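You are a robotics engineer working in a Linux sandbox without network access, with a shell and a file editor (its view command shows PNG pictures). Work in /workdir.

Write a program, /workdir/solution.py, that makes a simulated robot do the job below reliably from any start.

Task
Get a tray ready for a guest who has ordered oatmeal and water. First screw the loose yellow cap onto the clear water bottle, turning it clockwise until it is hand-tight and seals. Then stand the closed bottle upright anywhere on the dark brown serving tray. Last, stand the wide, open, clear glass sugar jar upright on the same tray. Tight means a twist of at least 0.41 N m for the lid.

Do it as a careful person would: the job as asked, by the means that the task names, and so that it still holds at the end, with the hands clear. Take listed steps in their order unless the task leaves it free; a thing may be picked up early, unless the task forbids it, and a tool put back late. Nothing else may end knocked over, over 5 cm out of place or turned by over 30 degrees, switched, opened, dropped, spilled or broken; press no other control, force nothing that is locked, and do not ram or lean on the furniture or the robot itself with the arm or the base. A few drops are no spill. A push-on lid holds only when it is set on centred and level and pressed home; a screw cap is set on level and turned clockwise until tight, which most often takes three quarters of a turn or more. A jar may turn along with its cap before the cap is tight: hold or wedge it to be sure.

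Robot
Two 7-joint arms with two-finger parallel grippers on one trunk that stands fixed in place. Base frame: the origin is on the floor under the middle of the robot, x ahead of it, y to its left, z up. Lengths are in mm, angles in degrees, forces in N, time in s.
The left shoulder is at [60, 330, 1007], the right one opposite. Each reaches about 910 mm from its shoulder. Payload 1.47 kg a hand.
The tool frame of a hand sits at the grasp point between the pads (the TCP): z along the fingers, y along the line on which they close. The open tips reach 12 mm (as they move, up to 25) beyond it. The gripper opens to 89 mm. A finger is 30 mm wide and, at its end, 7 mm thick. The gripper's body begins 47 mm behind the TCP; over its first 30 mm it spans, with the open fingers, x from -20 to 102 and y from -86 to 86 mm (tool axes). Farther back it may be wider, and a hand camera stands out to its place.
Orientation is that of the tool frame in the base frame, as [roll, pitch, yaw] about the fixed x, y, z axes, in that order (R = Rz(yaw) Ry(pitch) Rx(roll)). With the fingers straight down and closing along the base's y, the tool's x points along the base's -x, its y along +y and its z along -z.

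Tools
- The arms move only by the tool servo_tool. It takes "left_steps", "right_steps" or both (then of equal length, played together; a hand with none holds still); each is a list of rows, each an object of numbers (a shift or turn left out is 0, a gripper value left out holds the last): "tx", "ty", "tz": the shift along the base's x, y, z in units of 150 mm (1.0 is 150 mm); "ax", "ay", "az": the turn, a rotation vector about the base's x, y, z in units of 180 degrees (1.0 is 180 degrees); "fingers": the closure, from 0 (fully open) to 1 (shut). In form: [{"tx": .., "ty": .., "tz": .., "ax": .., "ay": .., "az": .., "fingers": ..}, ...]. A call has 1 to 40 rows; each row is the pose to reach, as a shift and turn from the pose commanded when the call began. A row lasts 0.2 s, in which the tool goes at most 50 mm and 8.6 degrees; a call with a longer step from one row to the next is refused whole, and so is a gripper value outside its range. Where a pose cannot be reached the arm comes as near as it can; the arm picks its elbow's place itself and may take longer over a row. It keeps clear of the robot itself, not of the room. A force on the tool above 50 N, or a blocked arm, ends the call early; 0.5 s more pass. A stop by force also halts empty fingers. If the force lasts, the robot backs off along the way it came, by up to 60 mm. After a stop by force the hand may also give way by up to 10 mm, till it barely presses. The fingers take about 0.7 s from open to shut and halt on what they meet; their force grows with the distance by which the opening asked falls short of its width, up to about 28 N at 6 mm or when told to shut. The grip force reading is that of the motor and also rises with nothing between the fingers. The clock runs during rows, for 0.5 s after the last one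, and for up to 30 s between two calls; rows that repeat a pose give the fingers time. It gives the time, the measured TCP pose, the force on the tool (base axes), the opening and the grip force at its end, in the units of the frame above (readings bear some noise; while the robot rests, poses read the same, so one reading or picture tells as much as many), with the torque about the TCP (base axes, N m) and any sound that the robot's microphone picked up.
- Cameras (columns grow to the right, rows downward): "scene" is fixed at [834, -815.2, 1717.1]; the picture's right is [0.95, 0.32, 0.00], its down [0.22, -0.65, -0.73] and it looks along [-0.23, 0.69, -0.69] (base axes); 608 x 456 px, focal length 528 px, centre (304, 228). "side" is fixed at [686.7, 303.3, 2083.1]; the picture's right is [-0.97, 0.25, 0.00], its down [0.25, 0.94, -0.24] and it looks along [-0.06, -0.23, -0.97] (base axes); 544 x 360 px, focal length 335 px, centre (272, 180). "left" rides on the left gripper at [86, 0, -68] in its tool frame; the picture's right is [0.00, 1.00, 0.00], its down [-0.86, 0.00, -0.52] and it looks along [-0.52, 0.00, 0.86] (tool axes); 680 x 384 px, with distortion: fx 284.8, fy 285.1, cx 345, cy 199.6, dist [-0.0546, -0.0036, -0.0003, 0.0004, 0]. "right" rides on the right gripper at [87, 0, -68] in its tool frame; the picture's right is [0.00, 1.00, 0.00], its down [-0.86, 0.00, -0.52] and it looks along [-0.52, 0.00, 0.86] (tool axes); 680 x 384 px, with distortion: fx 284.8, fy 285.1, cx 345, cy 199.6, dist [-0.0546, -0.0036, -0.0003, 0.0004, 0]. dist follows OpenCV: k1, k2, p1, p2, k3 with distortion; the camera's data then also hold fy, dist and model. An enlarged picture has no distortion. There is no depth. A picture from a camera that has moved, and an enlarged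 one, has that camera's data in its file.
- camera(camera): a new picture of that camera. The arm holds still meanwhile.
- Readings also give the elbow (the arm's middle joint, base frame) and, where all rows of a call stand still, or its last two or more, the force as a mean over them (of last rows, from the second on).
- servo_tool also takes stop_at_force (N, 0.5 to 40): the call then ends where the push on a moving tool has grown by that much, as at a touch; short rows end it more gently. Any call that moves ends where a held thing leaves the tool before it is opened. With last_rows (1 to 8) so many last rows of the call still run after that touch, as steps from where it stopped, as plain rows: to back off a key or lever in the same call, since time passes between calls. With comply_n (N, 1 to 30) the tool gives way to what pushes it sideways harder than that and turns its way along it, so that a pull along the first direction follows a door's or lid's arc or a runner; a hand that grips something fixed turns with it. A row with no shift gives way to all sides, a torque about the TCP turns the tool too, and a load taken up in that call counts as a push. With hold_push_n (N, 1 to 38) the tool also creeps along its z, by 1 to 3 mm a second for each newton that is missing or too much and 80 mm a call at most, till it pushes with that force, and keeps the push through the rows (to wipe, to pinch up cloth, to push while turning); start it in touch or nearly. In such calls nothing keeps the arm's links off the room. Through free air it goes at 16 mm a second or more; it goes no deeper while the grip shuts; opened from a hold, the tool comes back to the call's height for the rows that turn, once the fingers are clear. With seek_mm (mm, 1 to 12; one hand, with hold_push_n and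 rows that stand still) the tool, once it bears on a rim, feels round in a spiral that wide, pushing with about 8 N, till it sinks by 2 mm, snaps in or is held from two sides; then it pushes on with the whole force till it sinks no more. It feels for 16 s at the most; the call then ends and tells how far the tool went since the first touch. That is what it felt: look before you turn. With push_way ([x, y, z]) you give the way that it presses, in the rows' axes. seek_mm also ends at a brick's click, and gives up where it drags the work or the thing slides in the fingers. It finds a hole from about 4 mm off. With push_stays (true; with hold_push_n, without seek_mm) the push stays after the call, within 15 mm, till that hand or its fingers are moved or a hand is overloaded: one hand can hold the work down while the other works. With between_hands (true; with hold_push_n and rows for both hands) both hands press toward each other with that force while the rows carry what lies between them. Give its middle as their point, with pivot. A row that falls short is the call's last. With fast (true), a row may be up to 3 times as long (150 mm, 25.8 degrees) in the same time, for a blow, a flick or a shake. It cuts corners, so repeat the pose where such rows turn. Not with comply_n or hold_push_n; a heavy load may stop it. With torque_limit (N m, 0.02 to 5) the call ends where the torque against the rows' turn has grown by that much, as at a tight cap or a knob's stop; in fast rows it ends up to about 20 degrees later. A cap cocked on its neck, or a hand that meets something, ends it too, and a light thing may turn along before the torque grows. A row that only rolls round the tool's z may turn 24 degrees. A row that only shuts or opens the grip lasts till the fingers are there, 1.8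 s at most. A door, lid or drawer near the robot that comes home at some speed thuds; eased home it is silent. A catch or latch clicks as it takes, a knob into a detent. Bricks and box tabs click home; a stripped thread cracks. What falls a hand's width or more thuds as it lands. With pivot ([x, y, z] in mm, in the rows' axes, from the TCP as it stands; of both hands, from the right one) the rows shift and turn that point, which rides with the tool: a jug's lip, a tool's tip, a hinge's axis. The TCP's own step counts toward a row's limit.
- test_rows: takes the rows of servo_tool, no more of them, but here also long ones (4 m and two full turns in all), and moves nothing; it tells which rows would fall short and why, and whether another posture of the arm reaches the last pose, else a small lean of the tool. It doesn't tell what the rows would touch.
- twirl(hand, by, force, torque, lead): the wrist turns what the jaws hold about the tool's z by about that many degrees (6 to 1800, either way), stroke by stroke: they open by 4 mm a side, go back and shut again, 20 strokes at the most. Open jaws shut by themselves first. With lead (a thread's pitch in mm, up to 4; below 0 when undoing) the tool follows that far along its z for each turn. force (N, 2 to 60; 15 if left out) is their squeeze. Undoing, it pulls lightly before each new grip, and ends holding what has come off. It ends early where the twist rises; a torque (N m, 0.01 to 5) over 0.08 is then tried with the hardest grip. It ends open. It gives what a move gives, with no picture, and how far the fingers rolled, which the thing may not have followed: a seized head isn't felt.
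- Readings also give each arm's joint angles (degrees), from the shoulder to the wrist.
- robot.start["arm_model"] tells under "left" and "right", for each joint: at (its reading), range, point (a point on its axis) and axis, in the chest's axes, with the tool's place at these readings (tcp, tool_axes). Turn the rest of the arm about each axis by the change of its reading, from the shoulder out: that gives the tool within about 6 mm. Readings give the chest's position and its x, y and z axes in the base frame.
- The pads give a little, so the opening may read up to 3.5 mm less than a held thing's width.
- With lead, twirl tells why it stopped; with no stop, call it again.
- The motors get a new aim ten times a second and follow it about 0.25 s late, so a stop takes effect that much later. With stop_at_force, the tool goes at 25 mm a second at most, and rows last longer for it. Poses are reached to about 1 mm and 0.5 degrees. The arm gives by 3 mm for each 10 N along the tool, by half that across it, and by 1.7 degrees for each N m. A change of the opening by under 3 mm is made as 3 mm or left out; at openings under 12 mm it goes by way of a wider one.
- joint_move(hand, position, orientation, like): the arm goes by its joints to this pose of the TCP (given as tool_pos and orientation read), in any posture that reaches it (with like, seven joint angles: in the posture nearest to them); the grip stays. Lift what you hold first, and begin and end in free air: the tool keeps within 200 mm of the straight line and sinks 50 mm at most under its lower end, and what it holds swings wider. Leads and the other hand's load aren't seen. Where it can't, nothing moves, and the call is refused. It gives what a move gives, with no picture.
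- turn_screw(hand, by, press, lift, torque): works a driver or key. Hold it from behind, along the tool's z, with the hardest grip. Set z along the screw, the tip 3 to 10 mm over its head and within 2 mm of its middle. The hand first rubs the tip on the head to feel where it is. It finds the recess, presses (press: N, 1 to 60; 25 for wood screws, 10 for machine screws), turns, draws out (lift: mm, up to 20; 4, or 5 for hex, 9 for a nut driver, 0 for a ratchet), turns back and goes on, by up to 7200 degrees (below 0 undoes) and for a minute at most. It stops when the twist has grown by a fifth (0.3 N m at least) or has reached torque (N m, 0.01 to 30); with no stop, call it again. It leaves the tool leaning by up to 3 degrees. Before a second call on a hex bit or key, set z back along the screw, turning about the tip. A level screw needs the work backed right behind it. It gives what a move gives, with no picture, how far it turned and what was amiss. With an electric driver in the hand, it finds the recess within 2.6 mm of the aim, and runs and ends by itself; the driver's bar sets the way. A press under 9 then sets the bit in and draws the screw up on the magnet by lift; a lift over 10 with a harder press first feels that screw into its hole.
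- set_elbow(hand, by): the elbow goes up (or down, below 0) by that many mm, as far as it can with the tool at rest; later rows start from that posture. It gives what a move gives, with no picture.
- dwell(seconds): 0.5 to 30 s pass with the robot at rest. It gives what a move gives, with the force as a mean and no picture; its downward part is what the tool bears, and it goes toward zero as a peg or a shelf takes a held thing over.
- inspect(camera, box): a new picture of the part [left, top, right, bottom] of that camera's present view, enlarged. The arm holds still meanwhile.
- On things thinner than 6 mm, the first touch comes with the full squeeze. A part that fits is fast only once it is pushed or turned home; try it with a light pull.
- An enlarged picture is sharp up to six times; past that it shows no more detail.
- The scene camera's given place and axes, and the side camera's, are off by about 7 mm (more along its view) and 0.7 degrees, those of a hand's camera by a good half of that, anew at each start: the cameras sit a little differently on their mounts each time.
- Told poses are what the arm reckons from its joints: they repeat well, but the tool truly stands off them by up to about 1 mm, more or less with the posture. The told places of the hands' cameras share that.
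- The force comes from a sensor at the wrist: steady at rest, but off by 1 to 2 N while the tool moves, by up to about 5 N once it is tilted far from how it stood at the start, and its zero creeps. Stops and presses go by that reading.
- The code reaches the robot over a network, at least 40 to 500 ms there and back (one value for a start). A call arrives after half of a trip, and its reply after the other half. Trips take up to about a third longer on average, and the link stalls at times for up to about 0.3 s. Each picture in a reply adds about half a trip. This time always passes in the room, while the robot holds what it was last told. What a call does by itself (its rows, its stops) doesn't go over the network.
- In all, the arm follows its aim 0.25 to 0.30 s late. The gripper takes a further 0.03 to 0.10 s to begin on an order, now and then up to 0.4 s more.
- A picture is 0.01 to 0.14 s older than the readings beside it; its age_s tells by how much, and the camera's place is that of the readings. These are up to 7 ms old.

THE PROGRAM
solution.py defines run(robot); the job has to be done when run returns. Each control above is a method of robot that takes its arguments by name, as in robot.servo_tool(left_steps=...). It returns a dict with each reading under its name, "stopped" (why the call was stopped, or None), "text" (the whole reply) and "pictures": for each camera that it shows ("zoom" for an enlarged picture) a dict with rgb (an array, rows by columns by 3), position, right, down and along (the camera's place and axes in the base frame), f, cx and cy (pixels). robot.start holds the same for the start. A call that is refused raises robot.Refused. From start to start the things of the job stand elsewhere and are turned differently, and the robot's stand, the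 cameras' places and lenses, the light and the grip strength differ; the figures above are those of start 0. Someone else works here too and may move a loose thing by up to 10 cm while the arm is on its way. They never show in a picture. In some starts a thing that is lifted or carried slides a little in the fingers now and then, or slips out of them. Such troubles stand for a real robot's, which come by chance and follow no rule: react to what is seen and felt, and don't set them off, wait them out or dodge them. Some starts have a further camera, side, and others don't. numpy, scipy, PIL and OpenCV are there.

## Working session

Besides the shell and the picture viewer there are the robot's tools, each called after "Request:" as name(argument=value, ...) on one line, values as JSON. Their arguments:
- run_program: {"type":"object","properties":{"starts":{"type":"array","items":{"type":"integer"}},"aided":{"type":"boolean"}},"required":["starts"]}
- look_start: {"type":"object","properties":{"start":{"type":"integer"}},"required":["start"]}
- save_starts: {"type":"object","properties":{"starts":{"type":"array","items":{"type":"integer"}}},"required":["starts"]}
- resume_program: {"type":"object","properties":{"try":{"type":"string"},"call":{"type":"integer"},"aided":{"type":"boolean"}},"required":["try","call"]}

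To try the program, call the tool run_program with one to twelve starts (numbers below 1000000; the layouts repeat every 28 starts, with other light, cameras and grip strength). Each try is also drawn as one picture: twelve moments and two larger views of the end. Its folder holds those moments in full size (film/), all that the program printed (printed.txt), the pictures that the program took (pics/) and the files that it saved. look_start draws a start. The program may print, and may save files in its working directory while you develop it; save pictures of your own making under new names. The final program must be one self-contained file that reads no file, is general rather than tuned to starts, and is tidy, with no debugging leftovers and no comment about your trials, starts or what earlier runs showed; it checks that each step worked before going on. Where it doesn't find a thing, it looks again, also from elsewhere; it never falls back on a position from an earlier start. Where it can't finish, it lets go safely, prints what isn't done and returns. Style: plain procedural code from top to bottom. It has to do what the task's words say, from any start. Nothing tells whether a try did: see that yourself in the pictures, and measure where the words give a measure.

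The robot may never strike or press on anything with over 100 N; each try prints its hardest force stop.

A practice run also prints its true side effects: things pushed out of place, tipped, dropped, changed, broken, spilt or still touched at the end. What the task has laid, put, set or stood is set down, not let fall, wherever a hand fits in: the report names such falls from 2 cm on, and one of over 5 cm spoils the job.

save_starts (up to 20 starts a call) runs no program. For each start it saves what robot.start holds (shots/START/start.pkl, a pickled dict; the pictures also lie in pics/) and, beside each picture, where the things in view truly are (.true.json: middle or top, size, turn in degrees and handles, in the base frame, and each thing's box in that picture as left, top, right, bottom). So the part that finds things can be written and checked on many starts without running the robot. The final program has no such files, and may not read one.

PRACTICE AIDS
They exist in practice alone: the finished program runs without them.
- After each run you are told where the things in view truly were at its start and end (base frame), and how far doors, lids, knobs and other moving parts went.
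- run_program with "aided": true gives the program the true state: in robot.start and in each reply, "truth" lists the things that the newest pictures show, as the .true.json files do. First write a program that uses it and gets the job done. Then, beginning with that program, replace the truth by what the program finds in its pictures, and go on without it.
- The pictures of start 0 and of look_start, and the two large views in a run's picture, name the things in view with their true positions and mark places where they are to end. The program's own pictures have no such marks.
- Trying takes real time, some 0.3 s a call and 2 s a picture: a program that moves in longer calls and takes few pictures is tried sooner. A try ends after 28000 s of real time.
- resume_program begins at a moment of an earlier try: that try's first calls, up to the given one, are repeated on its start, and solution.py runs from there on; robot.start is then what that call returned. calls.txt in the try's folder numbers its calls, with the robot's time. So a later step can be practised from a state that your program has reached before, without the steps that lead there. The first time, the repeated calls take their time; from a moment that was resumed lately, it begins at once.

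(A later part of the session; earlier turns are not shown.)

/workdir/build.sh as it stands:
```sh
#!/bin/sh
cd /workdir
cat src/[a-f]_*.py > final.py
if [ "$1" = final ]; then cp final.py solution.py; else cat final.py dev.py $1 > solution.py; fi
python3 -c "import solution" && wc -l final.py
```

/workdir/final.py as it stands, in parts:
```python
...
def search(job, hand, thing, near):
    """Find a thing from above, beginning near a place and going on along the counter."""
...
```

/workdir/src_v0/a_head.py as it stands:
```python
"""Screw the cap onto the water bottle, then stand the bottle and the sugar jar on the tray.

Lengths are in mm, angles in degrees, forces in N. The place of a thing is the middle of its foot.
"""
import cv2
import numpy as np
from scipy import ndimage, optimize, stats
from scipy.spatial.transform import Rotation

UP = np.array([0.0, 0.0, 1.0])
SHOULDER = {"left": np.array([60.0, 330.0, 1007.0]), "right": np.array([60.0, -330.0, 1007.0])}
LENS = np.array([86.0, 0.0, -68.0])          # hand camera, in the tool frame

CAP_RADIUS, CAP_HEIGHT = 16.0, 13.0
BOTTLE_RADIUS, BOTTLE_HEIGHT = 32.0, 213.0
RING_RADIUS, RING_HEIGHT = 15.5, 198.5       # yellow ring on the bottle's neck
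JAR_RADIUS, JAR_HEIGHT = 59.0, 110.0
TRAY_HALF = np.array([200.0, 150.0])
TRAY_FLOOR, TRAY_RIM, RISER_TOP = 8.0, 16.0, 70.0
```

```bash
cd /workdir && ./build.sh; cat > ev.py <<'E'
# compact event list per try: python3 ev.py RUN
import re,sys,glob,numpy as np
for d in sorted(glob.glob('runs/%s*'%sys.argv[1]),key=lambda d:int(d.split('start')[1])):
    out=[];T={};last='';none=0
    try: lines=open(d+'/log.txt').read().split('\n')
    except: continue
    prev=None
    for i,l in enumerate(lines):
        n=l.split()[0] if l.split() else ''
        m=re.search(r'TRUE (.*?) \[(.*?)\]',l)
        if m:
            v=np.array([float(x) for x in m[2].split()]);k=m[1].split()[-1]
            nxt=next((x for x in lines[i:] if 'TRUE' not in x),'')
            if k in T and np.hypot(*(v-T[k])[:2])>12 and not re.search('carry|screw_on|seat_cap|turn_over|lower',nxt): out.append('MOVED:%s%.0f@%s'%(k,np.hypot(*(v-T[k])[:2]),(nxt.split() or ['end'])[0]))
            if v[3]>8 and (k not in T or T[k][3]<=8): out.append('TILT:%s%.0f@%s'%(k,v[3],(nxt.split() or ['end'])[0]))
            if k=='tray' and k in T: out.append('TRAYMOVE@'+(nxt.split() or ['end'])[0])
            T[k]=v;continue
        w=re.search(r' w (\S+)',l);w=float(w[1]) if w else 0
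        f=re.search(r' F \[(.*?)\]',l)
        if f and np.linalg.norm([float(x) for x in f[1].split()])>10: out.append('FORCE@'+n)
        if 'left the tool' in l: out.append('lost@'+n)
        elif 'carry/move' in l and 'TOUCH' in l: out.append('slip%s@%s'%('B' if w>45 else 'C' if w>20 else 'J',n))
        elif 'grasp/move' in l and 'TOUCH' in l: out.append('touch@'+n)
        if 'REFUSED' in l: out.append('refused@'+n)
        if 'out of reach' in l: out.append('reach@'+n)
        if 'blocked' in l: out.append('BLOCKED@'+n)
        if 'first touch' in l: out.append('seek@'+n)
        if 'rolled' in l: out.append('rolled'+re.search(r'rolled: (\S+?)\.',l)[1])
        if 'NONE' in l or 'out of view' in l:
            if 'SEE search' in l: none+=1
            else: out.append('unseen:%s@%s'%(l.split('SEE')[1].split()[0],n))
        if 'Traceback' in l: out.append('CRASH')
    print(d.split('start')[1]+':',*out,'miss%d'%none if none else '')
E
```

```text
713 final.py
```

Request:
run_program(starts=[6,7,8,9,10,11,14,15,16,17,18,20], aided=true)

```text
start 6: the program ran to its end; ended at 411 s after 242 calls; force stops 0; side effects: none; picture: runs/019_start6/film.png
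truly, at the start (base frame, mm): water bottle middle [516.0, -160.0, 979.0], turned -62.0 degrees; serving tray middle [620.0, 419.0, 881.0], turned -109.0 degrees; brown sugar jar middle [714.0, -356.0, 997.0], turned 62.0 degrees; lid middle [527.0, -83.0, 879.0], turned 180.0 degrees; foam bowl middle [722.0, -165.0, 1048.0], turned -6.0 degrees; foam bowl middle [722.0, -165.0, 1042.0], turned -6.0 degrees; foam bowl middle [722.0, -165.0, 1035.0], turned -6.0 degrees; foam bowl middle [722.0, -165.0, 1029.0], turned -6.0 degrees; foam bowl middle [722.0, -165.0, 1022.0], turned -6.0 degrees; foam bowl middle [722.0, -165.0, 1016.0], turned -6.0 degrees; foam bowl middle [722.0, -165.0, 1009.0], turned -6.0 degrees; foam bowl middle [722.0, -165.0, 1003.0], turned -6.0 degrees; foam bowl middle [722.0, -165.0, 997.0], turned -6.0 degrees; foam bowl middle [722.0, -165.0, 990.0], turned -6.0 degrees; foam bowl middle [722.0, -165.0, 984.0], turned -6.0 degrees
truly, at the end (base frame, mm): water bottle middle [654.0, 510.0, 987.0], turned 2.0 degrees; serving tray middle [620.0, 419.0, 881.0], turned -109.0 degrees; brown sugar jar middle [606.0, 359.0, 935.0], turned 117.0 degrees; lid middle [654.0, 510.0, 1090.0], turned -38.0 degrees; berry flakes knob middle [879.0, 266.0, 1087.0], turned to 0.0 degrees (shut 0.0, open 360.0); fruit rings knob middle [881.0, 431.0, 1087.0], turned to 0.0 degrees (shut 0.0, open 360.0); foam bowl middle [722.0, -165.0, 1048.0], turned -6.0 degrees; foam bowl middle [722.0, -165.0, 1042.0], turned -6.0 degrees; foam bowl middle [722.0, -165.0, 1035.0], turned -6.0 degrees; foam bowl middle [722.0, -165.0, 1029.0], turned -6.0 degrees; foam bowl middle [722.0, -165.0, 1022.0], turned -6.0 degrees; foam bowl middle [722.0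, -165.0, 1016.0], turned -6.0 degrees; foam bowl middle [722.0, -165.0, 1009.0], turned -6.0 degrees; bowl riser middle [721.0, -265.0, 907.0], turned -90.0 degrees; foam bowl middle [722.0, -165.0, 1003.0], turned -6.0 degrees; foam bowl middle [722.0, -165.0, 997.0], turned -6.0 degrees
truly, parts that move: berry flakes knob turns from 0 (shut) to 360 (open) degrees: 0 at the start, 0 to 0 on the way, 0 at the end; fruit rings knob turns from 0 (shut) to 360 (open) degrees: 0 at the start, 0 to 0 on the way, 0 at the end; raisin flakes knob turns from 0 (shut) to 360 (open) degrees: 0 at the start, 0 to 0 on the way, 0 at the end; oatmeal kettle lid turns from 0 (shut) to 100 (open) degrees: -0 at the start, -0 to -0 on the way, -0 at the end; oatmeal kettle dial turns from 0 (shut) to 140 (open) degrees: 70 at the start, 70 to 70 on the way, 70 at the end

start 7: the program ran to its end; ended at 496 s after 237 calls; force stops 0; side effects: none; picture: runs/019_start7/film.png
truly, at the start (base frame, mm): water bottle middle [554.0, 10.0, 972.0], turned 90.0 degrees; serving tray middle [630.0, 348.0, 875.0], turned 87.0 degrees; brown sugar jar middle [785.0, -400.0, 991.0], turned -74.0 degrees
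truly, at the end (base frame, mm): water bottle middle [639.0, 444.0, 980.0], turned 137.0 degrees; serving tray middle [630.0, 348.0, 875.0], turned 87.0 degrees; brown sugar jar middle [636.0, 285.0, 929.0], turned -19.0 degrees; lid middle [639.0, 444.0, 1084.0], turned -39.0 degrees; berry flakes knob middle [932.0, 275.0, 1081.0], turned to 0.0 degrees (shut 0.0, open 360.0); fruit rings knob middle [933.0, 440.0, 1081.0], turned to 0.0 degrees (shut 0.0, open 360.0); foam bowl middle [775.0, -156.0, 1041.0], turned -6.0 degrees; foam bowl middle [775.0, -156.0, 1035.0], turned -6.0 degrees; foam bowl middle [775.0, -156.0, 1029.0], turned -6.0 degrees; foam bowl middle [775.0, -156.0, 1022.0], turned -6.0 degrees; foam bowl middle [775.0, -156.0, 1016.0], turned -6.0 degrees; oatmeal kettle lid middle [846.0, -737.0, 1199.0], turned to -0.0 degrees (shut 0.0, open 100.0); foam bowl middle [775.0, -156.0, 1009.0], turned -6.0 degrees; foam bowl middle [775.0, -156.0, 1003.0], turned -6.0 degrees; bowl riser middle [775.0, -256.0, 901.0], turned -90.0 degrees; foam bowl middle [775.0, -156.0, 996.0], turned -6.0 degrees
truly, parts that move: berry flakes knob turns from 0 (shut) to 360 (open) degrees: 0 at the start, 0 to 0 on the way, 0 at the end; fruit rings knob turns from 0 (shut) to 360 (open) degrees: 0 at the start, 0 to 0 on the way, 0 at the end; raisin flakes knob turns from 0 (shut) to 360 (open) degrees: 0 at the start, 0 to 0 on the way, 0 at the end; oatmeal kettle lid turns from 0 (shut) to 100 (open) degrees: -0 at the start, -0 to -0 on the way, -0 at the end; oatmeal kettle dial turns from 0 (shut) to 140 (open) degrees: 70 at the start, 70 to 70 on the way, 70 at the end

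start 8: the program ran to its end; ended at 473 s after 304 calls; force stops 0; side effects: none; picture: runs/019_start8/film.png
truly, at the start (base frame, mm): water bottle middle [611.0, -79.0, 963.0], turned -172.0 degrees; serving tray middle [698.0, 269.0, 866.0], turned -10.0 degrees; brown sugar jar middle [724.0, -437.0, 982.0], turned -162.0 degrees; lid middle [565.0, -144.0, 863.0], turned 174.0 degrees
truly, at the end (base frame, mm): water bottle middle [797.0, 256.0, 971.0], turned -141.0 degrees; serving tray middle [698.0, 269.0, 866.0], turned -10.0 degrees; brown sugar jar middle [648.0, 277.0, 920.0], turned -123.0 degrees; lid middle [797.0, 256.0, 1075.0], turned -54.0 degrees; foam bowl middle [751.0, -243.0, 1032.0], turned -11.0 degrees; foam bowl middle [751.0, -243.0, 1026.0], turned -11.0 degrees; foam bowl middle [751.0, -243.0, 1020.0], turned -11.0 degrees; foam bowl middle [751.0, -243.0, 1013.0], turned -11.0 degrees; apple middle [772.0, 654.0, 1115.0], turned -153.0 degrees; foam bowl middle [751.0, -243.0, 1007.0], turned -11.0 degrees; foam bowl middle [751.0, -243.0, 1000.0], turned -11.0 degrees; fruit rings knob middle [964.0, 336.0, 1072.0], turned to 0.0 degrees (shut 0.0, open 360.0); foam bowl middle [751.0, -243.0, 994.0], turned -11.0 degrees; foam bowl middle [751.0, -243.0, 987.0], turned -11.0 degrees; foam bowl middle [751.0, -243.0, 981.0], turned -11.0 degrees; foam bowl middle [751.0, -243.0, 975.0], turned -11.0 degrees
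truly, parts that move: fruit rings knob turns from 0 (shut) to 360 (open) degrees: 0 at the start, 0 to 0 on the way, 0 at the end; berry flakes knob turns from 0 (shut) to 360 (open) degrees: 0 at the start, 0 to 0 on the way, 0 at the end; raisin flakes knob turns from 0 (shut) to 360 (open) degrees: 0 at the start, 0 to 0 on the way, 0 at the end; oatmeal kettle dial turns from 0 (shut) to 140 (open) degrees: 70 at the start, 70 to 70 on the way, 70 at the end

start 9: the program ran to its end; ended at 445 s after 203 calls; force stops 0; side effects: none; picture: runs/019_start9/film.png
truly, at the start (base frame, mm): water bottle middle [730.0, -16.0, 966.0], turned 153.0 degrees; serving tray middle [610.0, 326.0, 869.0], turned -113.0 degrees; brown sugar jar middle [761.0, -401.0, 985.0], turned 122.0 degrees; lid middle [565.0, -126.0, 866.0], turned -173.0 degrees
truly, at the end (base frame, mm): water bottle middle [650.0, 415.0, 974.0], turned -173.0 degrees; serving tray middle [610.0, 326.0, 869.0], turned -113.0 degrees; brown sugar jar middle [595.0, 269.0, 923.0], turned 176.0 degrees; lid middle [650.0, 415.0, 1078.0], turned -21.0 degrees; foam bowl middle [768.0, -182.0, 1035.0], turned 1.0 degrees; foam bowl middle [768.0, -182.0, 1029.0], turned 1.0 degrees; foam bowl middle [768.0, -182.0, 1023.0], turned 1.0 degrees; foam bowl middle [768.0, -182.0, 1016.0], turned 1.0 degrees; fruit rings knob middle [849.0, 429.0, 1075.0], turned to 0.0 degrees (shut 0.0, open 360.0); foam bowl middle [768.0, -182.0, 1010.0], turned 1.0 degrees; foam bowl middle [768.0, -182.0, 1003.0], turned 1.0 degrees; berry flakes knob middle [869.0, 266.0, 1075.0], turned to 0.0 degrees (shut 0.0, open 360.0); foam bowl middle [768.0, -182.0, 997.0], turned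 1.0 degrees; apple middle [592.0, 698.0, 1118.0], turned -140.0 degrees; foam bowl middle [768.0, -182.0, 990.0], turned 1.0 degrees; foam bowl middle [768.0, -182.0, 984.0], turned 1.0 degrees
truly, parts that move: fruit rings knob turns from 0 (shut) to 360 (open) degrees: 0 at the start, 0 to 0 on the way, 0 at the end; berry flakes knob turns from 0 (shut) to 360 (open) degrees: 0 at the start, 0 to 0 on the way, 0 at the end; raisin flakes knob turns from 0 (shut) to 360 (open) degrees: 0 at the start, 0 to 0 on the way, 0 at the end

start 10: the program ran to its end; ended at 401 s after 207 calls; force stops 0; side effects: none; picture: runs/019_start10/film.png
truly, at the start (base frame, mm): water bottle middle [698.0, 29.0, 980.0], turned -62.0 degrees; serving tray middle [648.0, 369.0, 882.0], turned -93.0 degrees; brown sugar jar middle [717.0, -363.0, 998.0], turned 132.0 degrees; lid middle [546.0, -82.0, 880.0], turned 178.0 degrees; foam bowl middle [739.0, -167.0, 1049.0], turned -7.0 degrees; foam bowl middle [739.0, -167.0, 1043.0], turned -7.0 degrees; foam bowl middle [739.0, -167.0, 1036.0], turned -7.0 degrees; foam bowl middle [739.0, -167.0, 1030.0], turned -7.0 degrees; foam bowl middle [739.0, -167.0, 1023.0], turned -7.0 degrees; foam bowl middle [739.0, -167.0, 1017.0], turned -7.0 degrees; foam bowl middle [739.0, -167.0, 1011.0], turned -7.0 degrees; foam bowl middle [739.0, -167.0, 1004.0], turned -7.0 degrees; foam bowl middle [739.0, -167.0, 998.0], turned -7.0 degrees; foam bowl middle [739.0, -167.0, 991.0], turned -7.0 degrees; foam bowl middle [739.0, -167.0, 985.0], turned -7.0 degrees; foam bowl middle [739.0, -167.0, 979.0], turned -7.0 degrees
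truly, at the end (base frame, mm): water bottle middle [660.0, 466.0, 988.0], turned -32.0 degrees; serving tray middle [648.0, 369.0, 882.0], turned -93.0 degrees; brown sugar jar middle [650.0, 307.0, 936.0], turned -173.0 degrees; lid middle [660.0, 466.0, 1091.0], turned -40.0 degrees; berry flakes knob middle [904.0, 261.0, 1088.0], turned to 0.0 degrees (shut 0.0, open 360.0); fruit rings knob middle [909.0, 426.0, 1088.0], turned to 0.0 degrees (shut 0.0, open 360.0); foam bowl middle [739.0, -167.0, 1049.0], turned -7.0 degrees; foam bowl middle [739.0, -167.0, 1043.0], turned -7.0 degrees; foam bowl middle [739.0, -167.0, 1036.0], turned -7.0 degrees; foam bowl middle [739.0, -167.0, 1030.0], turned -7.0 degrees; foam bowl middle [739.0, -167.0, 1023.0], turned -7.0 degrees; foam bowl middle [739.0, -167.0, 1017.0], turned -7.0 degrees; foam bowl middle [739.0, -167.0, 1011.0], turned -7.0 degrees; bowl riser middle [736.0, -267.0, 908.0], turned -92.0 degrees; foam bowl middle [739.0, -167.0, 1004.0], turned -7.0 degrees; foam bowl middle [739.0, -167.0, 998.0], turned -7.0 degrees
truly, parts that move: berry flakes knob turns from 0 (shut) to 360 (open) degrees: 0 at the start, 0 to 0 on the way, 0 at the end; fruit rings knob turns from 0 (shut) to 360 (open) degrees: 0 at the start, 0 to 0 on the way, 0 at the end; raisin flakes knob turns from 0 (shut) to 360 (open) degrees: 0 at the start, 0 to 0 on the way, 0 at the end; oatmeal kettle dial turns from 0 (shut) to 140 (open) degrees: 70 at the start, 70 to 70 on the way, 70 at the end

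start 11: the program ran to its end; ended at 75 s after 62 calls; force stops 0; side effects: none; picture: runs/019_start11/film.png
truly, at the start (base frame, mm): water bottle middle [721.0, 16.0, 964.0], turned 43.0 degrees; serving tray middle [681.0, 254.0, 867.0], turned -176.0 degrees; brown sugar jar middle [739.0, -330.0, 983.0], turned 17.0 degrees; lid middle [555.0, -69.0, 864.0], turned 178.0 degrees; foam bowl middle [747.0, -156.0, 1034.0], turned -8.0 degrees; foam bowl middle [747.0, -156.0, 1027.0], turned -8.0 degrees; foam bowl middle [747.0, -156.0, 1021.0], turned -8.0 degrees; foam bowl middle [747.0, -156.0, 1014.0], turned -8.0 degrees; foam bowl middle [747.0, -156.0, 1008.0], turned -8.0 degrees; foam bowl middle [747.0, -156.0, 1001.0], turned -8.0 degrees; foam bowl middle [747.0, -156.0, 995.0], turned -8.0 degrees; foam bowl middle [747.0, -156.0, 988.0], turned -8.0 degrees; foam bowl middle [747.0, -156.0, 982.0], turned -8.0 degrees
truly, at the end (base frame, mm): water bottle middle [721.0, 16.0, 964.0], turned 43.0 degrees; serving tray middle [681.0, 254.0, 867.0], turned -176.0 degrees; brown sugar jar middle [739.0, -330.0, 983.0], turned 17.0 degrees; berry flakes knob middle [916.0, 270.0, 1073.0], turned to 0.0 degrees (shut 0.0, open 360.0); fruit rings knob middle [922.0, 435.0, 1073.0], turned to 0.0 degrees (shut 0.0, open 360.0); oatmeal kettle lid middle [800.0, -738.0, 1191.0], turned to -0.0 degrees (shut 0.0, open 100.0); foam bowl middle [747.0, -156.0, 1034.0], turned -8.0 degrees; raisin flakes knob middle [910.0, 106.0, 1073.0], turned to 0.0 degrees (shut 0.0, open 360.0); foam bowl middle [747.0, -156.0, 1027.0], turned -8.0 degrees; foam bowl middle [747.0, -156.0, 1021.0], turned -8.0 degrees; foam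 bowl middle [747.0, -156.0, 1014.0], turned -8.0 degrees; foam bowl middle [747.0, -156.0, 1008.0], turned -8.0 degrees; foam bowl middle [747.0, -156.0, 1001.0], turned -8.0 degrees; bowl riser middle [743.0, -256.0, 893.0], turned -92.0 degrees; apple middle [710.0, 741.0, 1116.0], turned -149.0 degrees; foam bowl middle [747.0, -156.0, 995.0], turned -8.0 degrees
truly, parts that move: berry flakes knob turns from 0 (shut) to 360 (open) degrees: 0 at the start, 0 to 0 on the way, 0 at the end; fruit rings knob turns from 0 (shut) to 360 (open) degrees: 0 at the start, 0 to 0 on the way, 0 at the end; raisin flakes knob turns from 0 (shut) to 360 (open) degrees: 0 at the start, 0 to 0 on the way, 0 at the end; oatmeal kettle lid turns from 0 (shut) to 100 (open) degrees: -0 at the start, -0 to -0 on the way, -0 at the end
Not done: screw the cap onto the bottle, stand the bottle on the tray, stand the jar on the tray. Reason: the cap is not to be seen standing on the counter.

start 14: the program ran to its end; ended at 375 s after 213 calls; force stops 0; side effects: none; picture: runs/019_start14/film.png
truly, at the start (base frame, mm): water bottle middle [755.0, 96.0, 962.0], turned -82.0 degrees; serving tray middle [671.0, 460.0, 865.0], turned -69.0 degrees; brown sugar jar middle [812.0, -323.0, 981.0], turned 161.0 degrees
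truly, at the end (base frame, mm): water bottle middle [644.0, 554.0, 970.0], turned -53.0 degrees; serving tray middle [671.0, 460.0, 865.0], turned -69.0 degrees; brown sugar jar middle [700.0, 403.0, 919.0], turned -140.0 degrees; lid middle [644.0, 554.0, 1074.0], turned -39.0 degrees; berry flakes knob middle [915.0, 332.0, 1071.0], turned to 0.0 degrees (shut 0.0, open 360.0); fruit rings knob middle [905.0, 496.0, 1071.0], turned to 0.0 degrees (shut 0.0, open 360.0); oatmeal kettle lid middle [898.0, -683.0, 1190.0], turned to -0.0 degrees (shut 0.0, open 100.0); raisin flakes knob middle [925.0, 167.0, 1071.0], turned to 0.0 degrees (shut 0.0, open 360.0); foam bowl middle [788.0, -109.0, 1032.0], turned -2.0 degrees; foam bowl middle [788.0, -109.0, 1025.0], turned -2.0 degrees; foam bowl middle [788.0, -109.0, 1019.0], turned -2.0 degrees; foam bowl middle [788.0, -109.0, 1012.0], turned -2.0 degrees; bowl riser middle [794.0, -209.0, 891.0], turned -86.0 degrees; foam bowl middle [788.0, -109.0, 1006.0], turned -2.0 degrees; oatmeal kettle dial middle [739.0, -693.0, 895.0], turned to 70.0 degrees (shut 0.0, open 140.0); foam bowl middle [788.0, -109.0, 999.0], turned -2.0 degrees
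truly, parts that move: berry flakes knob turns from 0 (shut) to 360 (open) degrees: 0 at the start, 0 to 0 on the way, 0 at the end; fruit rings knob turns from 0 (shut) to 360 (open) degrees: 0 at the start, 0 to 0 on the way, 0 at the end; raisin flakes knob turns from 0 (shut) to 360 (open) degrees: 0 at the start, 0 to 0 on the way, 0 at the end; oatmeal kettle dial turns from 0 (shut) to 140 (open) degrees: 70 at the start, 70 to 70 on the way, 70 at the end; oatmeal kettle lid turns from 0 (shut) to 100 (open) degrees: -0 at the start, -0 to -0 on the way, -0 at the end

start 15: the program ran to its end; ended at 95 s after 94 calls; force stops 0; side effects: none; picture: runs/019_start15/film.png
truly, at the start (base frame, mm): water bottle middle [685.0, -17.0, 964.0], turned -156.0 degrees; serving tray middle [641.0, 297.0, 866.0], turned 1.0 degrees; brown sugar jar middle [757.0, -362.0, 983.0], turned 33.0 degrees
truly, at the end (base frame, mm): water bottle middle [685.0, -17.0, 964.0], turned -156.0 degrees; serving tray middle [641.0, 297.0, 866.0], turned 1.0 degrees; brown sugar jar middle [757.0, -362.0, 983.0], turned 33.0 degrees; lid middle [561.0, -115.0, 864.0], turned -176.0 degrees; foam bowl middle [761.0, -181.0, 1033.0], turned -1.0 degrees; foam bowl middle [761.0, -181.0, 1027.0], turned -1.0 degrees; foam bowl middle [761.0, -181.0, 1020.0], turned -1.0 degrees; foam bowl middle [761.0, -181.0, 1014.0], turned -1.0 degrees; foam bowl middle [761.0, -181.0, 1007.0], turned -1.0 degrees; foam bowl middle [761.0, -181.0, 1001.0], turned -1.0 degrees; foam bowl middle [761.0, -181.0, 995.0], turned -1.0 degrees; foam bowl middle [761.0, -181.0, 988.0], turned -1.0 degrees; foam bowl middle [761.0, -181.0, 982.0], turned -1.0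 degrees; foam bowl middle [761.0, -181.0, 975.0], turned -1.0 degrees; foam bowl middle [761.0, -181.0, 969.0], turned -1.0 degrees; raisin flakes knob middle [896.0, 96.0, 1072.0], turned to 0.0 degrees (shut 0.0, open 360.0)
truly, parts that move: fruit rings knob turns from 0 (shut) to 360 (open) degrees: 0 at the start, 0 to 0 on the way, 0 at the end; berry flakes knob turns from 0 (shut) to 360 (open) degrees: 0 at the start, 0 to 0 on the way, 0 at the end; raisin flakes knob turns from 0 (shut) to 360 (open) degrees: 0 at the start, 0 to 0 on the way, 0 at the end
Not done: screw the cap onto the bottle, stand the bottle on the tray, stand the jar on the tray. Reason: the open bottle could not be grasped.

start 16: the program ran to its end; ended at 178 s after 143 calls; force stops 0; side effects: staff bottle/cap is still touched; picture: runs/019_start16/film.png
truly, at the start (base frame, mm): water bottle middle [580.0, 43.0, 964.0], turned -16.0 degrees; serving tray middle [659.0, 424.0, 867.0], turned -46.0 degrees; brown sugar jar middle [688.0, -396.0, 983.0], turned -111.0 degrees; lid middle [527.0, -74.0, 864.0], turned 178.0 degrees; foam bowl middle [719.0, -160.0, 1034.0], turned -7.0 degrees; foam bowl middle [719.0, -160.0, 1027.0], turned -7.0 degrees; foam bowl middle [719.0, -160.0, 1021.0], turned -7.0 degrees; foam bowl middle [719.0, -160.0, 1014.0], turned -7.0 degrees; foam bowl middle [719.0, -160.0, 1008.0], turned -7.0 degrees; foam bowl middle [719.0, -160.0, 1002.0], turned -7.0 degrees; foam bowl middle [719.0, -160.0, 995.0], turned -7.0 degrees; foam bowl middle [719.0, -160.0, 989.0], turned -7.0 degrees; foam bowl middle [719.0, -160.0, 982.0], turned -7.0 degrees; foam bowl middle [719.0, -160.0, 976.0], turned -7.0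 degrees; foam bowl middle [719.0, -160.0, 970.0], turned -7.0 degrees; foam bowl middle [719.0, -160.0, 963.0], turned -7.0 degrees
truly, at the end (base frame, mm): water bottle middle [540.0, 2.0, 964.0], turned -21.0 degrees; serving tray middle [659.0, 424.0, 867.0], turned -46.0 degrees; brown sugar jar middle [688.0, -396.0, 983.0], turned -111.0 degrees; lid middle [477.0, 110.0, 1043.0], turned -109.0 degrees; foam bowl middle [719.0, -160.0, 1034.0], turned -7.0 degrees; foam bowl middle [719.0, -160.0, 1027.0], turned -7.0 degrees; foam bowl middle [719.0, -160.0, 1021.0], turned -7.0 degrees; foam bowl middle [719.0, -160.0, 1014.0], turned -7.0 degrees; foam bowl middle [719.0, -160.0, 1008.0], turned -7.0 degrees; foam bowl middle [719.0, -160.0, 1002.0], turned -7.0 degrees; foam bowl middle [719.0, -160.0, 995.0], turned -7.0 degrees; foam bowl middle [719.0, -160.0, 989.0], turned -7.0 degrees; foam bowl middle [719.0, -160.0, 982.0], turned -7.0 degrees; foam bowl middle [719.0, -160.0, 976.0], turned -7.0 degrees; foam bowl middle [719.0, -160.0, 970.0], turned -7.0 degrees; foam bowl middle [719.0, -160.0, 963.0], turned -7.0 degrees
truly, parts that move: berry flakes knob turns from 0 (shut) to 360 (open) degrees: 0 at the start, 0 to 0 on the way, 0 at the end; fruit rings knob turns from 0 (shut) to 360 (open) degrees: 0 at the start, 0 to 0 on the way, 0 at the end; raisin flakes knob turns from 0 (shut) to 360 (open) degrees: 0 at the start, 0 to 0 on the way, 0 at the end; oatmeal kettle dial turns from 0 (shut) to 140 (open) degrees: 70 at the start, 70 to 70 on the way, 70 at the end
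Not done: screw the cap onto the bottle, stand the bottle on the tray, stand the jar on the tray. Reason: the cap does not take the thread.

start 17: the program ran to its end; ended at 1561 s after 763 calls; force stops 0; side effects: none; picture: runs/019_start17/film.png
truly, at the start (base frame, mm): water bottle middle [562.0, 52.0, 979.0], turned 70.0 degrees; serving tray middle [695.0, 365.0, 882.0], turned 43.0 degrees; brown sugar jar middle [783.0, -353.0, 998.0], turned 169.0 degrees
truly, at the end (base frame, mm): water bottle middle [599.0, -207.0, 979.0], turned 54.0 degrees; serving tray middle [695.0, 365.0, 882.0], turned 43.0 degrees; brown sugar jar middle [783.0, -353.0, 998.0], turned 169.0 degrees; lid middle [595.0, -471.0, 879.0], turned 104.0 degrees; oatmeal kettle dial middle [713.0, -695.0, 912.0], turned to 70.0 degrees (shut 0.0, open 140.0); bowl riser middle [787.0, -214.0, 908.0], turned -89.0 degrees; oatmeal cup middle [958.0, -409.0, 978.0], turned -89.0 degrees; foam bowl middle [784.0, -114.0, 978.0], turned -4.0 degrees; foam bowl middle [784.0, -114.0, 984.0], turned -4.0 degrees; foam bowl middle [784.0, -114.0, 972.0], turned -4.0 degrees; foam bowl middle [784.0, -114.0, 991.0], turned -4.0 degrees; foam bowl middle [784.0, -114.0, 965.0], turned -4.0 degrees; foam bowl middle [784.0, -114.0, 997.0], turned -4.0 degrees; foam bowl middle [784.0, -114.0, 1004.0], turned -4.0 degrees; foam bowl middle [784.0, -114.0, 1010.0], turned -4.0 degrees; foam bowl middle [784.0, -114.0, 1016.0], turned -4.0 degrees
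truly, parts that move: berry flakes knob turns from 0 (shut) to 360 (open) degrees: 0 at the start, 0 to 0 on the way, 0 at the end; fruit rings knob turns from 0 (shut) to 360 (open) degrees: 0 at the start, 0 to 0 on the way, 0 at the end; raisin flakes knob turns from 0 (shut) to 360 (open) degrees: 0 at the start, 0 to 0 on the way, 0 at the end; oatmeal kettle lid turns from 0 (shut) to 100 (open) degrees: -0 at the start, -0 to -0 on the way, -0 at the end; oatmeal kettle dial turns from 0 (shut) to 140 (open) degrees: 70 at the start, 70 to 70 on the way, 70 at the end
Not done: screw the cap onto the bottle, stand the bottle on the tray, stand the jar on the tray. Reason: the cap could not be brought to the bottle.

start 18: the program ran to its end; ended at 445 s after 203 calls; force stops 0; side effects: none; picture: runs/019_start18/film.png
truly, at the start (base frame, mm): water bottle middle [615.0, 76.0, 969.0], turned -115.0 degrees; serving tray middle [650.0, 403.0, 871.0], turned 168.0 degrees; brown sugar jar middle [674.0, -346.0, 987.0], turned 170.0 degrees
truly, at the end (base frame, mm): water bottle middle [743.0, 385.0, 977.0], turned -88.0 degrees; serving tray middle [650.0, 403.0, 871.0], turned 168.0 degrees; brown sugar jar middle [599.0, 415.0, 925.0], turned -118.0 degrees; lid middle [743.0, 385.0, 1080.0], turned -43.0 degrees; berry flakes knob middle [871.0, 265.0, 1077.0], turned to 0.0 degrees (shut 0.0, open 360.0); fruit rings knob middle [870.0, 430.0, 1077.0], turned to 0.0 degrees (shut 0.0, open 360.0); foam bowl middle [719.0, -168.0, 1038.0], turned -5.0 degrees; foam bowl middle [719.0, -168.0, 1032.0], turned -5.0 degrees; foam bowl middle [719.0, -168.0, 1025.0], turned -5.0 degrees; foam bowl middle [719.0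, -168.0, 1019.0], turned -5.0 degrees; foam bowl middle [719.0, -168.0, 1012.0], turned -5.0 degrees; foam bowl middle [719.0, -168.0, 1006.0], turned -5.0 degrees; foam bowl middle [719.0, -168.0, 1000.0], turned -5.0 degrees; foam bowl middle [719.0, -168.0, 993.0], turned -5.0 degrees; bowl riser middle [719.0, -268.0, 897.0], turned -90.0 degrees; foam bowl middle [719.0, -168.0, 987.0], turned -5.0 degrees
truly, parts that move: berry flakes knob turns from 0 (shut) to 360 (open) degrees: 0 at the start, 0 to 0 on the way, 0 at the end; fruit rings knob turns from 0 (shut) to 360 (open) degrees: 0 at the start, 0 to 0 on the way, 0 at the end; raisin flakes knob turns from 0 (shut) to 360 (open) degrees: 0 at the start, 0 to 0 on the way, 0 at the end; oatmeal kettle dial turns from 0 (shut) to 140 (open) degrees: 70 at the start, 70 to 70 on the way, 70 at the end

start 20: the program ran to its end; ended at 452 s after 234 calls; force stops 0; side effects: none; picture: runs/019_start20/film.png
truly, at the start (base frame, mm): water bottle middle [591.0, 9.0, 974.0], turned 45.0 degrees; serving tray middle [690.0, 354.0, 877.0], turned -164.0 degrees; brown sugar jar middle [708.0, -364.0, 993.0], turned 106.0 degrees
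truly, at the end (base frame, mm): water bottle middle [785.0, 382.0, 982.0], turned 79.0 degrees; serving tray middle [690.0, 354.0, 877.0], turned -164.0 degrees; brown sugar jar middle [634.0, 336.0, 931.0], turned 167.0 degrees; lid middle [785.0, 382.0, 1086.0], turned -47.0 degrees; fruit rings knob middle [939.0, 395.0, 1083.0], turned to 0.0 degrees (shut 0.0, open 360.0); berry flakes knob middle [931.0, 230.0, 1083.0], turned to 0.0 degrees (shut 0.0, open 360.0); foam bowl middle [758.0, -195.0, 1043.0], turned -8.0 degrees; foam bowl middle [758.0, -195.0, 1037.0], turned -8.0 degrees; foam bowl middle [758.0, -195.0, 1031.0], turned -8.0 degrees; foam bowl middle [758.0, -195.0, 1024.0], turned -8.0 degrees; foam bowl middle [758.0, -195.0, 1018.0], turned -8.0 degrees; foam bowl middle [758.0, -195.0, 1011.0], turned -8.0 degrees; foam bowl middle [758.0, -195.0, 1005.0], turned -8.0 degrees; apple middle [730.0, 702.0, 1126.0], turned -150.0 degrees; foam bowl middle [758.0, -195.0, 998.0], turned -8.0 degrees; foam bowl middle [758.0, -195.0, 992.0], turned -8.0 degrees
truly, parts that move: fruit rings knob turns from 0 (shut) to 360 (open) degrees: 0 at the start, 0 to 0 on the way, 0 at the end; berry flakes knob turns from 0 (shut) to 360 (open) degrees: 0 at the start, 0 to 0 on the way, 0 at the end; raisin flakes knob turns from 0 (shut) to 360 (open) degrees: 0 at the start, 0 to 0 on the way, 0 at the end
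```

```bash
cd /workdir; python3 ev.py 019
```

```text
6: seek@92 rolled252 TILT:jar12@168 slipJ@168 
7: rolled262 
8: rolled260 slipJ@183 slipJ@240 TILT:jar15@262 slipJ@262 unseen:grasp@271 
9: seek@80 rolled260 
10: seek@80 rolled261 slipJ@152 
11: TILT:lid83@30 lost@30 MOVED:lid51@31 miss15
14: seek@83 rolled260 MOVED:lid17@132 
15: unseen:grasp@21 unseen:grasp@33 unseen:grasp@42 unseen:grasp@54 unseen:grasp@63 unseen:grasp@72 unseen:grasp@84 unseen:grasp@93 
16: unseen:seat_cap@108 unseen:seat_cap@112 unseen:seat_cap@116 unseen:seat_cap@120 unseen:seat_cap@124 unseen:seat_cap@128 unseen:seat_cap@132 unseen:seat_cap@136 MOVED:lid46@139 TILT:lid169@139 reach@140 MOVED:lid16@142 MOVED:lid69@143 
17: reach@66 unseen:grasp@83 unseen:grasp@98 unseen:grasp@113 unseen:grasp@128 unseen:grasp@143 unseen:grasp@158 TILT:lid175@183 rolled0 rolled0 reach@219 reach@220 MOVED:lid20@388 lost@392 MOVED:lid20@430 lost@440 MOVED:lid21@548 MOVED:lid22@590 lost@592 MOVED:lid20@741 
18: seek@78 rolled262 
20: rolled260 
```

```bash
cd /workdir && cat build.sh && cat src/a_head.py src/b_geom.py src/c_see.py
```

```text
#!/bin/sh
cd /workdir
cat src/[a-f]_*.py > final.py
if [ "$1" = final ]; then cp final.py solution.py; else cat final.py dev.py $1 > solution.py; fi
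python3 -c "import solution" && wc -l final.py
"""Screw the cap onto the water bottle, then stand the bottle and the sugar jar on the tray.

The right hand takes the cap from above and the left hand takes the bottle from the side. The jar
is wider than the jaws, so it is pinched by its wall; the right hand stands it on the bare lane
along the counter's front edge, and the left hand takes it from there to the tray.

Lengths are in mm, angles in degrees, forces in N. The place of a thing is the middle of its foot.
"""
from types import SimpleNamespace

import cv2
import numpy as np
from scipy import ndimage, optimize, stats
from scipy.spatial.transform import Rotation

UP = np.array([0.0, 0.0, 1.0])
LEVEL = np.array([1.0, 1.0, 0.0])
SHOULDER = {"left": np.array([60.0, 330.0, 0.0]), "right": np.array([60.0, -330.0, 0.0])}
PARKED = {"left": 400.0, "right": -440.0}    # y at which a hand is out of the other's way
SCREW_REACH = 595.0                          # from the shoulder, with the fingers straight down

LOOKOUT = 365.0                              # height of a hand that looks down on the counter
LOW_LIFT, RIM_LIFT = 24.0, 38.0              # heights at which things are carried
ELBOW_ROOM = 150.0                           # between cap and bottle, for the hand that takes the cap
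TWIST = 0.55                                 # N m, with a margin over the 0.41 that seals
TIPS = 22.5                                  # how far the fingers reach beyond the TCP, opened for the cap
TRIES = 8

TRAY_HALF = np.array([200.0, 150.0])
TRAY_FLOOR, TRAY_RIM, RISER_TOP, NECK_TOP = 8.0, 13.5, 70.0, 213.0

# radius, low, high: the cylinder by which a thing is seen; sure: the least score that counts as seen.
# grip: the TCP from the foot (ahead, to the right, up) and the fingers' tilt; standoff: what is
# added to these where the approach begins; held: the openings at which the jaws hold the thing.
CAP = SimpleNamespace(name="cap", radius=15.4, low=0.0, high=13.0, sure=0.42, body=16.0, roll=-150,
                      grip=(0, 0, 26, 0), standoff=(-30, 0, 250, 15), opening=54, held=(27, 36))
BOTTLE = SimpleNamespace(name="open bottle", radius=16.0, low=196.0, high=200.5, sure=0.25, body=32.0, roll=0,
                         grip=(-2, 0, 100, 80), standoff=(-150, 0, 155, -15), opening=89, held=(56, 68))
CLOSED = SimpleNamespace(**{**vars(BOTTLE), "name": "closed bottle", "radius": 15.3, "high": 216.5, "sure": 0.42})
JAR = SimpleNamespace(name="jar", radius=59.0, low=0.0, high=110.0, sure=0.48, body=60.0, roll=0,
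                      grip=(0, 57, 88, 30), standoff=(-110, 0, 190, 0), opening=44, held=(2, 16))


# ---------------------------------------------------------------- pictures

def unit(v):
    return v / (np.linalg.norm(v, axis=-1, keepdims=True) + 1e-9)


def apart(a, b):
    """Level distance between places."""
    return np.linalg.norm((a - b) * LEVEL, axis=-1)


def project(pic, points):
    """Pixels at which points of the base frame appear."""
    d = np.asarray(points, float) - pic["position"]
    depth = np.maximum(d @ pic["along"], 1.0)
    x, y = d @ pic["right"] / depth, d @ pic["down"] / depth
    k1, k2, p1, p2, k3 = pic.get("dist", np.zeros(5))
    r = np.minimum(x * x + y * y, 3.0)
    gain = 1 + k1 * r + k2 * r ** 2 + k3 * r ** 3
    u = x * gain + 2 * p1 * x * y + p2 * (r + 2 * x * x)
    v = y * gain + p1 * (r + 2 * y * y) + 2 * p2 * x * y
    return np.stack([pic["cx"] + pic["f"] * u, pic["cy"] + pic.get("fy", pic["f"]) * v], -1)


def sample(pic, image, points, outside=0.0):
    """Values of an image at a two-dimensional array of points."""
    pixels = np.clip(project(pic, points), -9, 9999).astype(np.float32)
    return cv2.remap(image, pixels, None, cv2.INTER_LINEAR, borderValue=(outside,) * 3)


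def level_grid(centre, half, step):
    """Level grid of points round centre; rows run along x, columns along y."""
    xs, ys = (np.arange(-h, h + step / 2, step) for h in np.broadcast_to(half, 2))
    return np.stack(np.meshgrid(xs, ys, [0.0], indexing="ij"), -1)[:, :, 0] + centre


def circle(radius, height, count):
    turn = np.arange(count) * 2 * np.pi / count
    return np.stack([radius * np.cos(turn), radius * np.sin(turn), np.full(count, float(height))], -1)


def climb(score, start, step):
    """The nearest peak of a score, and its height."""
    simplex = np.vstack([start, start + np.eye(len(start)) * step])
    found = optimize.minimize(lambda x: -score(x), start, method="Nelder-Mead",
                              options={"initial_simplex": simplex, "xatol": 0.03, "fatol": 1e-4})
    return found.x, -found.fun


def tints(pic):
    """Smoothed logarithms of a picture's red, green and blue."""
    return cv2.split(np.log(cv2.GaussianBlur(pic["rgb"].astype(np.float32), (0, 0), 0.7) + 15))


def yellowness(pic):
    """High on the cap and the neck's ring, near zero on wood, tray and counter."""
    red, green, blue = tints(pic)
    return np.clip(green - blue - 1.3 * np.abs(red - green), -0.05, 0.4)


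def mount_error(pics, position, axes, width):
    """Shift of a hand camera on its mount (tool axes), from where its own fingertips appear."""
    light = np.max([p["rgb"].max(2) for p in pics], 0).astype(np.float32)
    light = np.minimum(light, 130)
    s = np.linspace(0.15, 0.85, 8)[:, None]
    edges = [([15, 5.5, 12], [15, 1.5, 12], [0.7, 0, 0.7]),
             ([15, 0, 12], [-15, 0, 12], [0, -1, 0]),
             ([-15, 0, 12], [-15, 0, -15], [0, -1, 0])]
    points = np.vstack([(a + s * np.subtract(b, a) + [0, width / 2, 0]) * [1, side, 1]
                        for side in (1, -1) for a, b, _ in edges])
    outward = np.vstack([np.tile(out, (len(s), 1)) * [1, side, 1] for side in (1, -1) for _, _, out in edges])

    def contrast(shifts, reach):
        at = points - np.reshape(shifts, (-1, 1, 3))
        beside, on = (sample(pics[-1], light, position + (at + k * outward) @ axes.T) for k in (reach, -reach))
        return np.sqrt(np.maximum(beside - on, 0)).mean(1)

    shifts = np.mgrid[-15:16:1.5, -15:16:1.5, -18:19:1.5].reshape(3, -1).T
    return climb(lambda x: contrast(x, 0.6)[0], shifts[contrast(shifts, 1.2).argmax()], 0.7)[0]


def yellow_score(thing, pic, reach=1.3):
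    """Score for feet of a thing with an upright yellow cylinder: yellow within its outline, none beyond."""
    image = yellowness(pic)
    spokes = circle(1.0, 0.0, 24)
    levels = np.tile(np.linspace(thing.low, thing.high, 5)[1:4], 2)[:, None]

    def score(feet):
        feet = np.reshape(feet, (-1, 1, 3))
        rays = feet + thing.radius * spokes + UP * (thing.low + thing.high) / 2 - pic["position"]
        far = (rays * spokes).sum(-1, keepdims=True) > 0
        sides = unit(np.cross(UP, feet - pic["position"])) * np.repeat([1, -1], 3)[:, None]
        points = feet + np.hstack([thing.radius * spokes + UP * np.where(far, thing.high, thing.low),
                                   thing.radius * sides + UP * levels])
        outward = np.hstack([unit(np.cross(rays, np.cross(UP, spokes))), sides])
        inner, outer = (sample(pic, image, points + k * outward, np.nan) for k in (-reach, reach))
        if thing is BOTTLE:
            outer = np.maximum(outer, sample(pic, image, points - (5 + reach) * outward, np.nan))
        step = np.nan_to_num(inner - outer)
        return (step / (np.abs(step) + 0.15)).mean(1)
    return score


def glass_score(thing, pic):
    """Score for feet of the jar: edges run along its rim and round its bottom, but not outside the rim."""
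    image = np.mean(tints(pic), 0)
    slope = cv2.Sobel(image, -1, 1, 0) + 1j * cv2.Sobel(image, -1, 0, 1)
    power = ndimage.gaussian_filter(np.abs(slope) ** 2, 1)
    grain = ndimage.gaussian_filter(slope ** 2, 1) / (power + np.percentile(power, 25) + 1e-6)
    grain = np.dstack([grain.real, grain.imag]).astype(np.float32)

    def outlined(feet, radius, height):
        points = np.reshape(feet, (-1, 1, 3)) + circle(radius, height, 48)
        pixels = project(pic, points) @ [1, 1j]
        course = np.angle(np.roll(pixels, 1, 1) - np.roll(pixels, -1, 1))
        return -(sample(pic, grain, points) @ [1, 1j] * np.exp(-2j * course)).real.mean(1)

    def score(feet):
        rim, outside = (outlined(feet, thing.radius + more, thing.high) for more in (-0.3, 8))
        return (rim + outlined(feet, thing.radius - 3.5, 3) - np.maximum(outside, 0)) / 2
    return score


def tray_score(pic, reach):
    """Score for poses (x, y, z, yaw) of the tray: dark within its rim, light beyond."""
    image = tints(pic)[0]
    along = np.linspace(-0.8, 0.8, 12)
    normals = np.repeat([1, 1j, -1, -1j], len(along))
    square = normals * (1 + 1j * np.tile(along, 4))
    rim = square.real * TRAY_HALF[0] + 1j * square.imag * TRAY_HALF[1]

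    def score(poses):
        poses = np.reshape(poses, (-1, 1, 4))
        sides = [(rim + k * normals) * np.exp(1j * np.radians(poses[..., 3])) for k in (-reach, reach)]
        inner, outer = (poses[..., :3] + np.dstack([s.real, s.imag, np.full(s.shape, TRAY_RIM)]) for s in sides)
        step = np.nan_to_num(sample(pic, image, outer, np.nan) - sample(pic, image, inner, np.nan))
        return np.clip((step - 0.1) / 0.6, 0, 1).mean(1)
    return score


def peaks(score, candidates, count=1):
    """The candidates with the highest scores, well apart from each other."""
    candidates = np.reshape(candidates, (-1, np.shape(candidates)[-1]))
    scores = np.concatenate([score(candidates[i:i + 4000]) for i in range(0, len(candidates), 4000)])
    found = []
    for _ in range(count):
        found.append(candidates[scores.argmax()])
        scores[np.linalg.norm(candidates - found[-1], axis=1) < 15] = -1
    return found


def score_of(thing, pic):
    return (glass_score if thing is JAR else yellow_score)(thing, pic)


def hollow_up(pic, cap):
    """Whether the cap lies open side up: then its top is dark within a light rim."""
    rim, inside = sample(pic, tints(pic)[0], [cap + circle(radius, CAP.high, 24) for radius in (14, 10.5)])
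    return np.median(rim - inside) > 0.18


def counter_edge(pics, height):
    """Slope and intercept of the counter's front edge, x against y, where its wooden side ends."""
    found = []
    for pic in pics:
        red, _, blue = tints(pic)
        grid = level_grid([540, pic["position"][1], height - 30], [180, 250], 2)[:, ::5]
        fall = ndimage.correlate1d(sample(pic, red - blue, grid), np.repeat([1, -1], 8), axis=0)
        found.extend(grid[fall.argmax(0), np.arange(grid.shape[1])])
    x, y, _ = np.transpose(found)
    return tuple(stats.siegelslopes(x, y))
```

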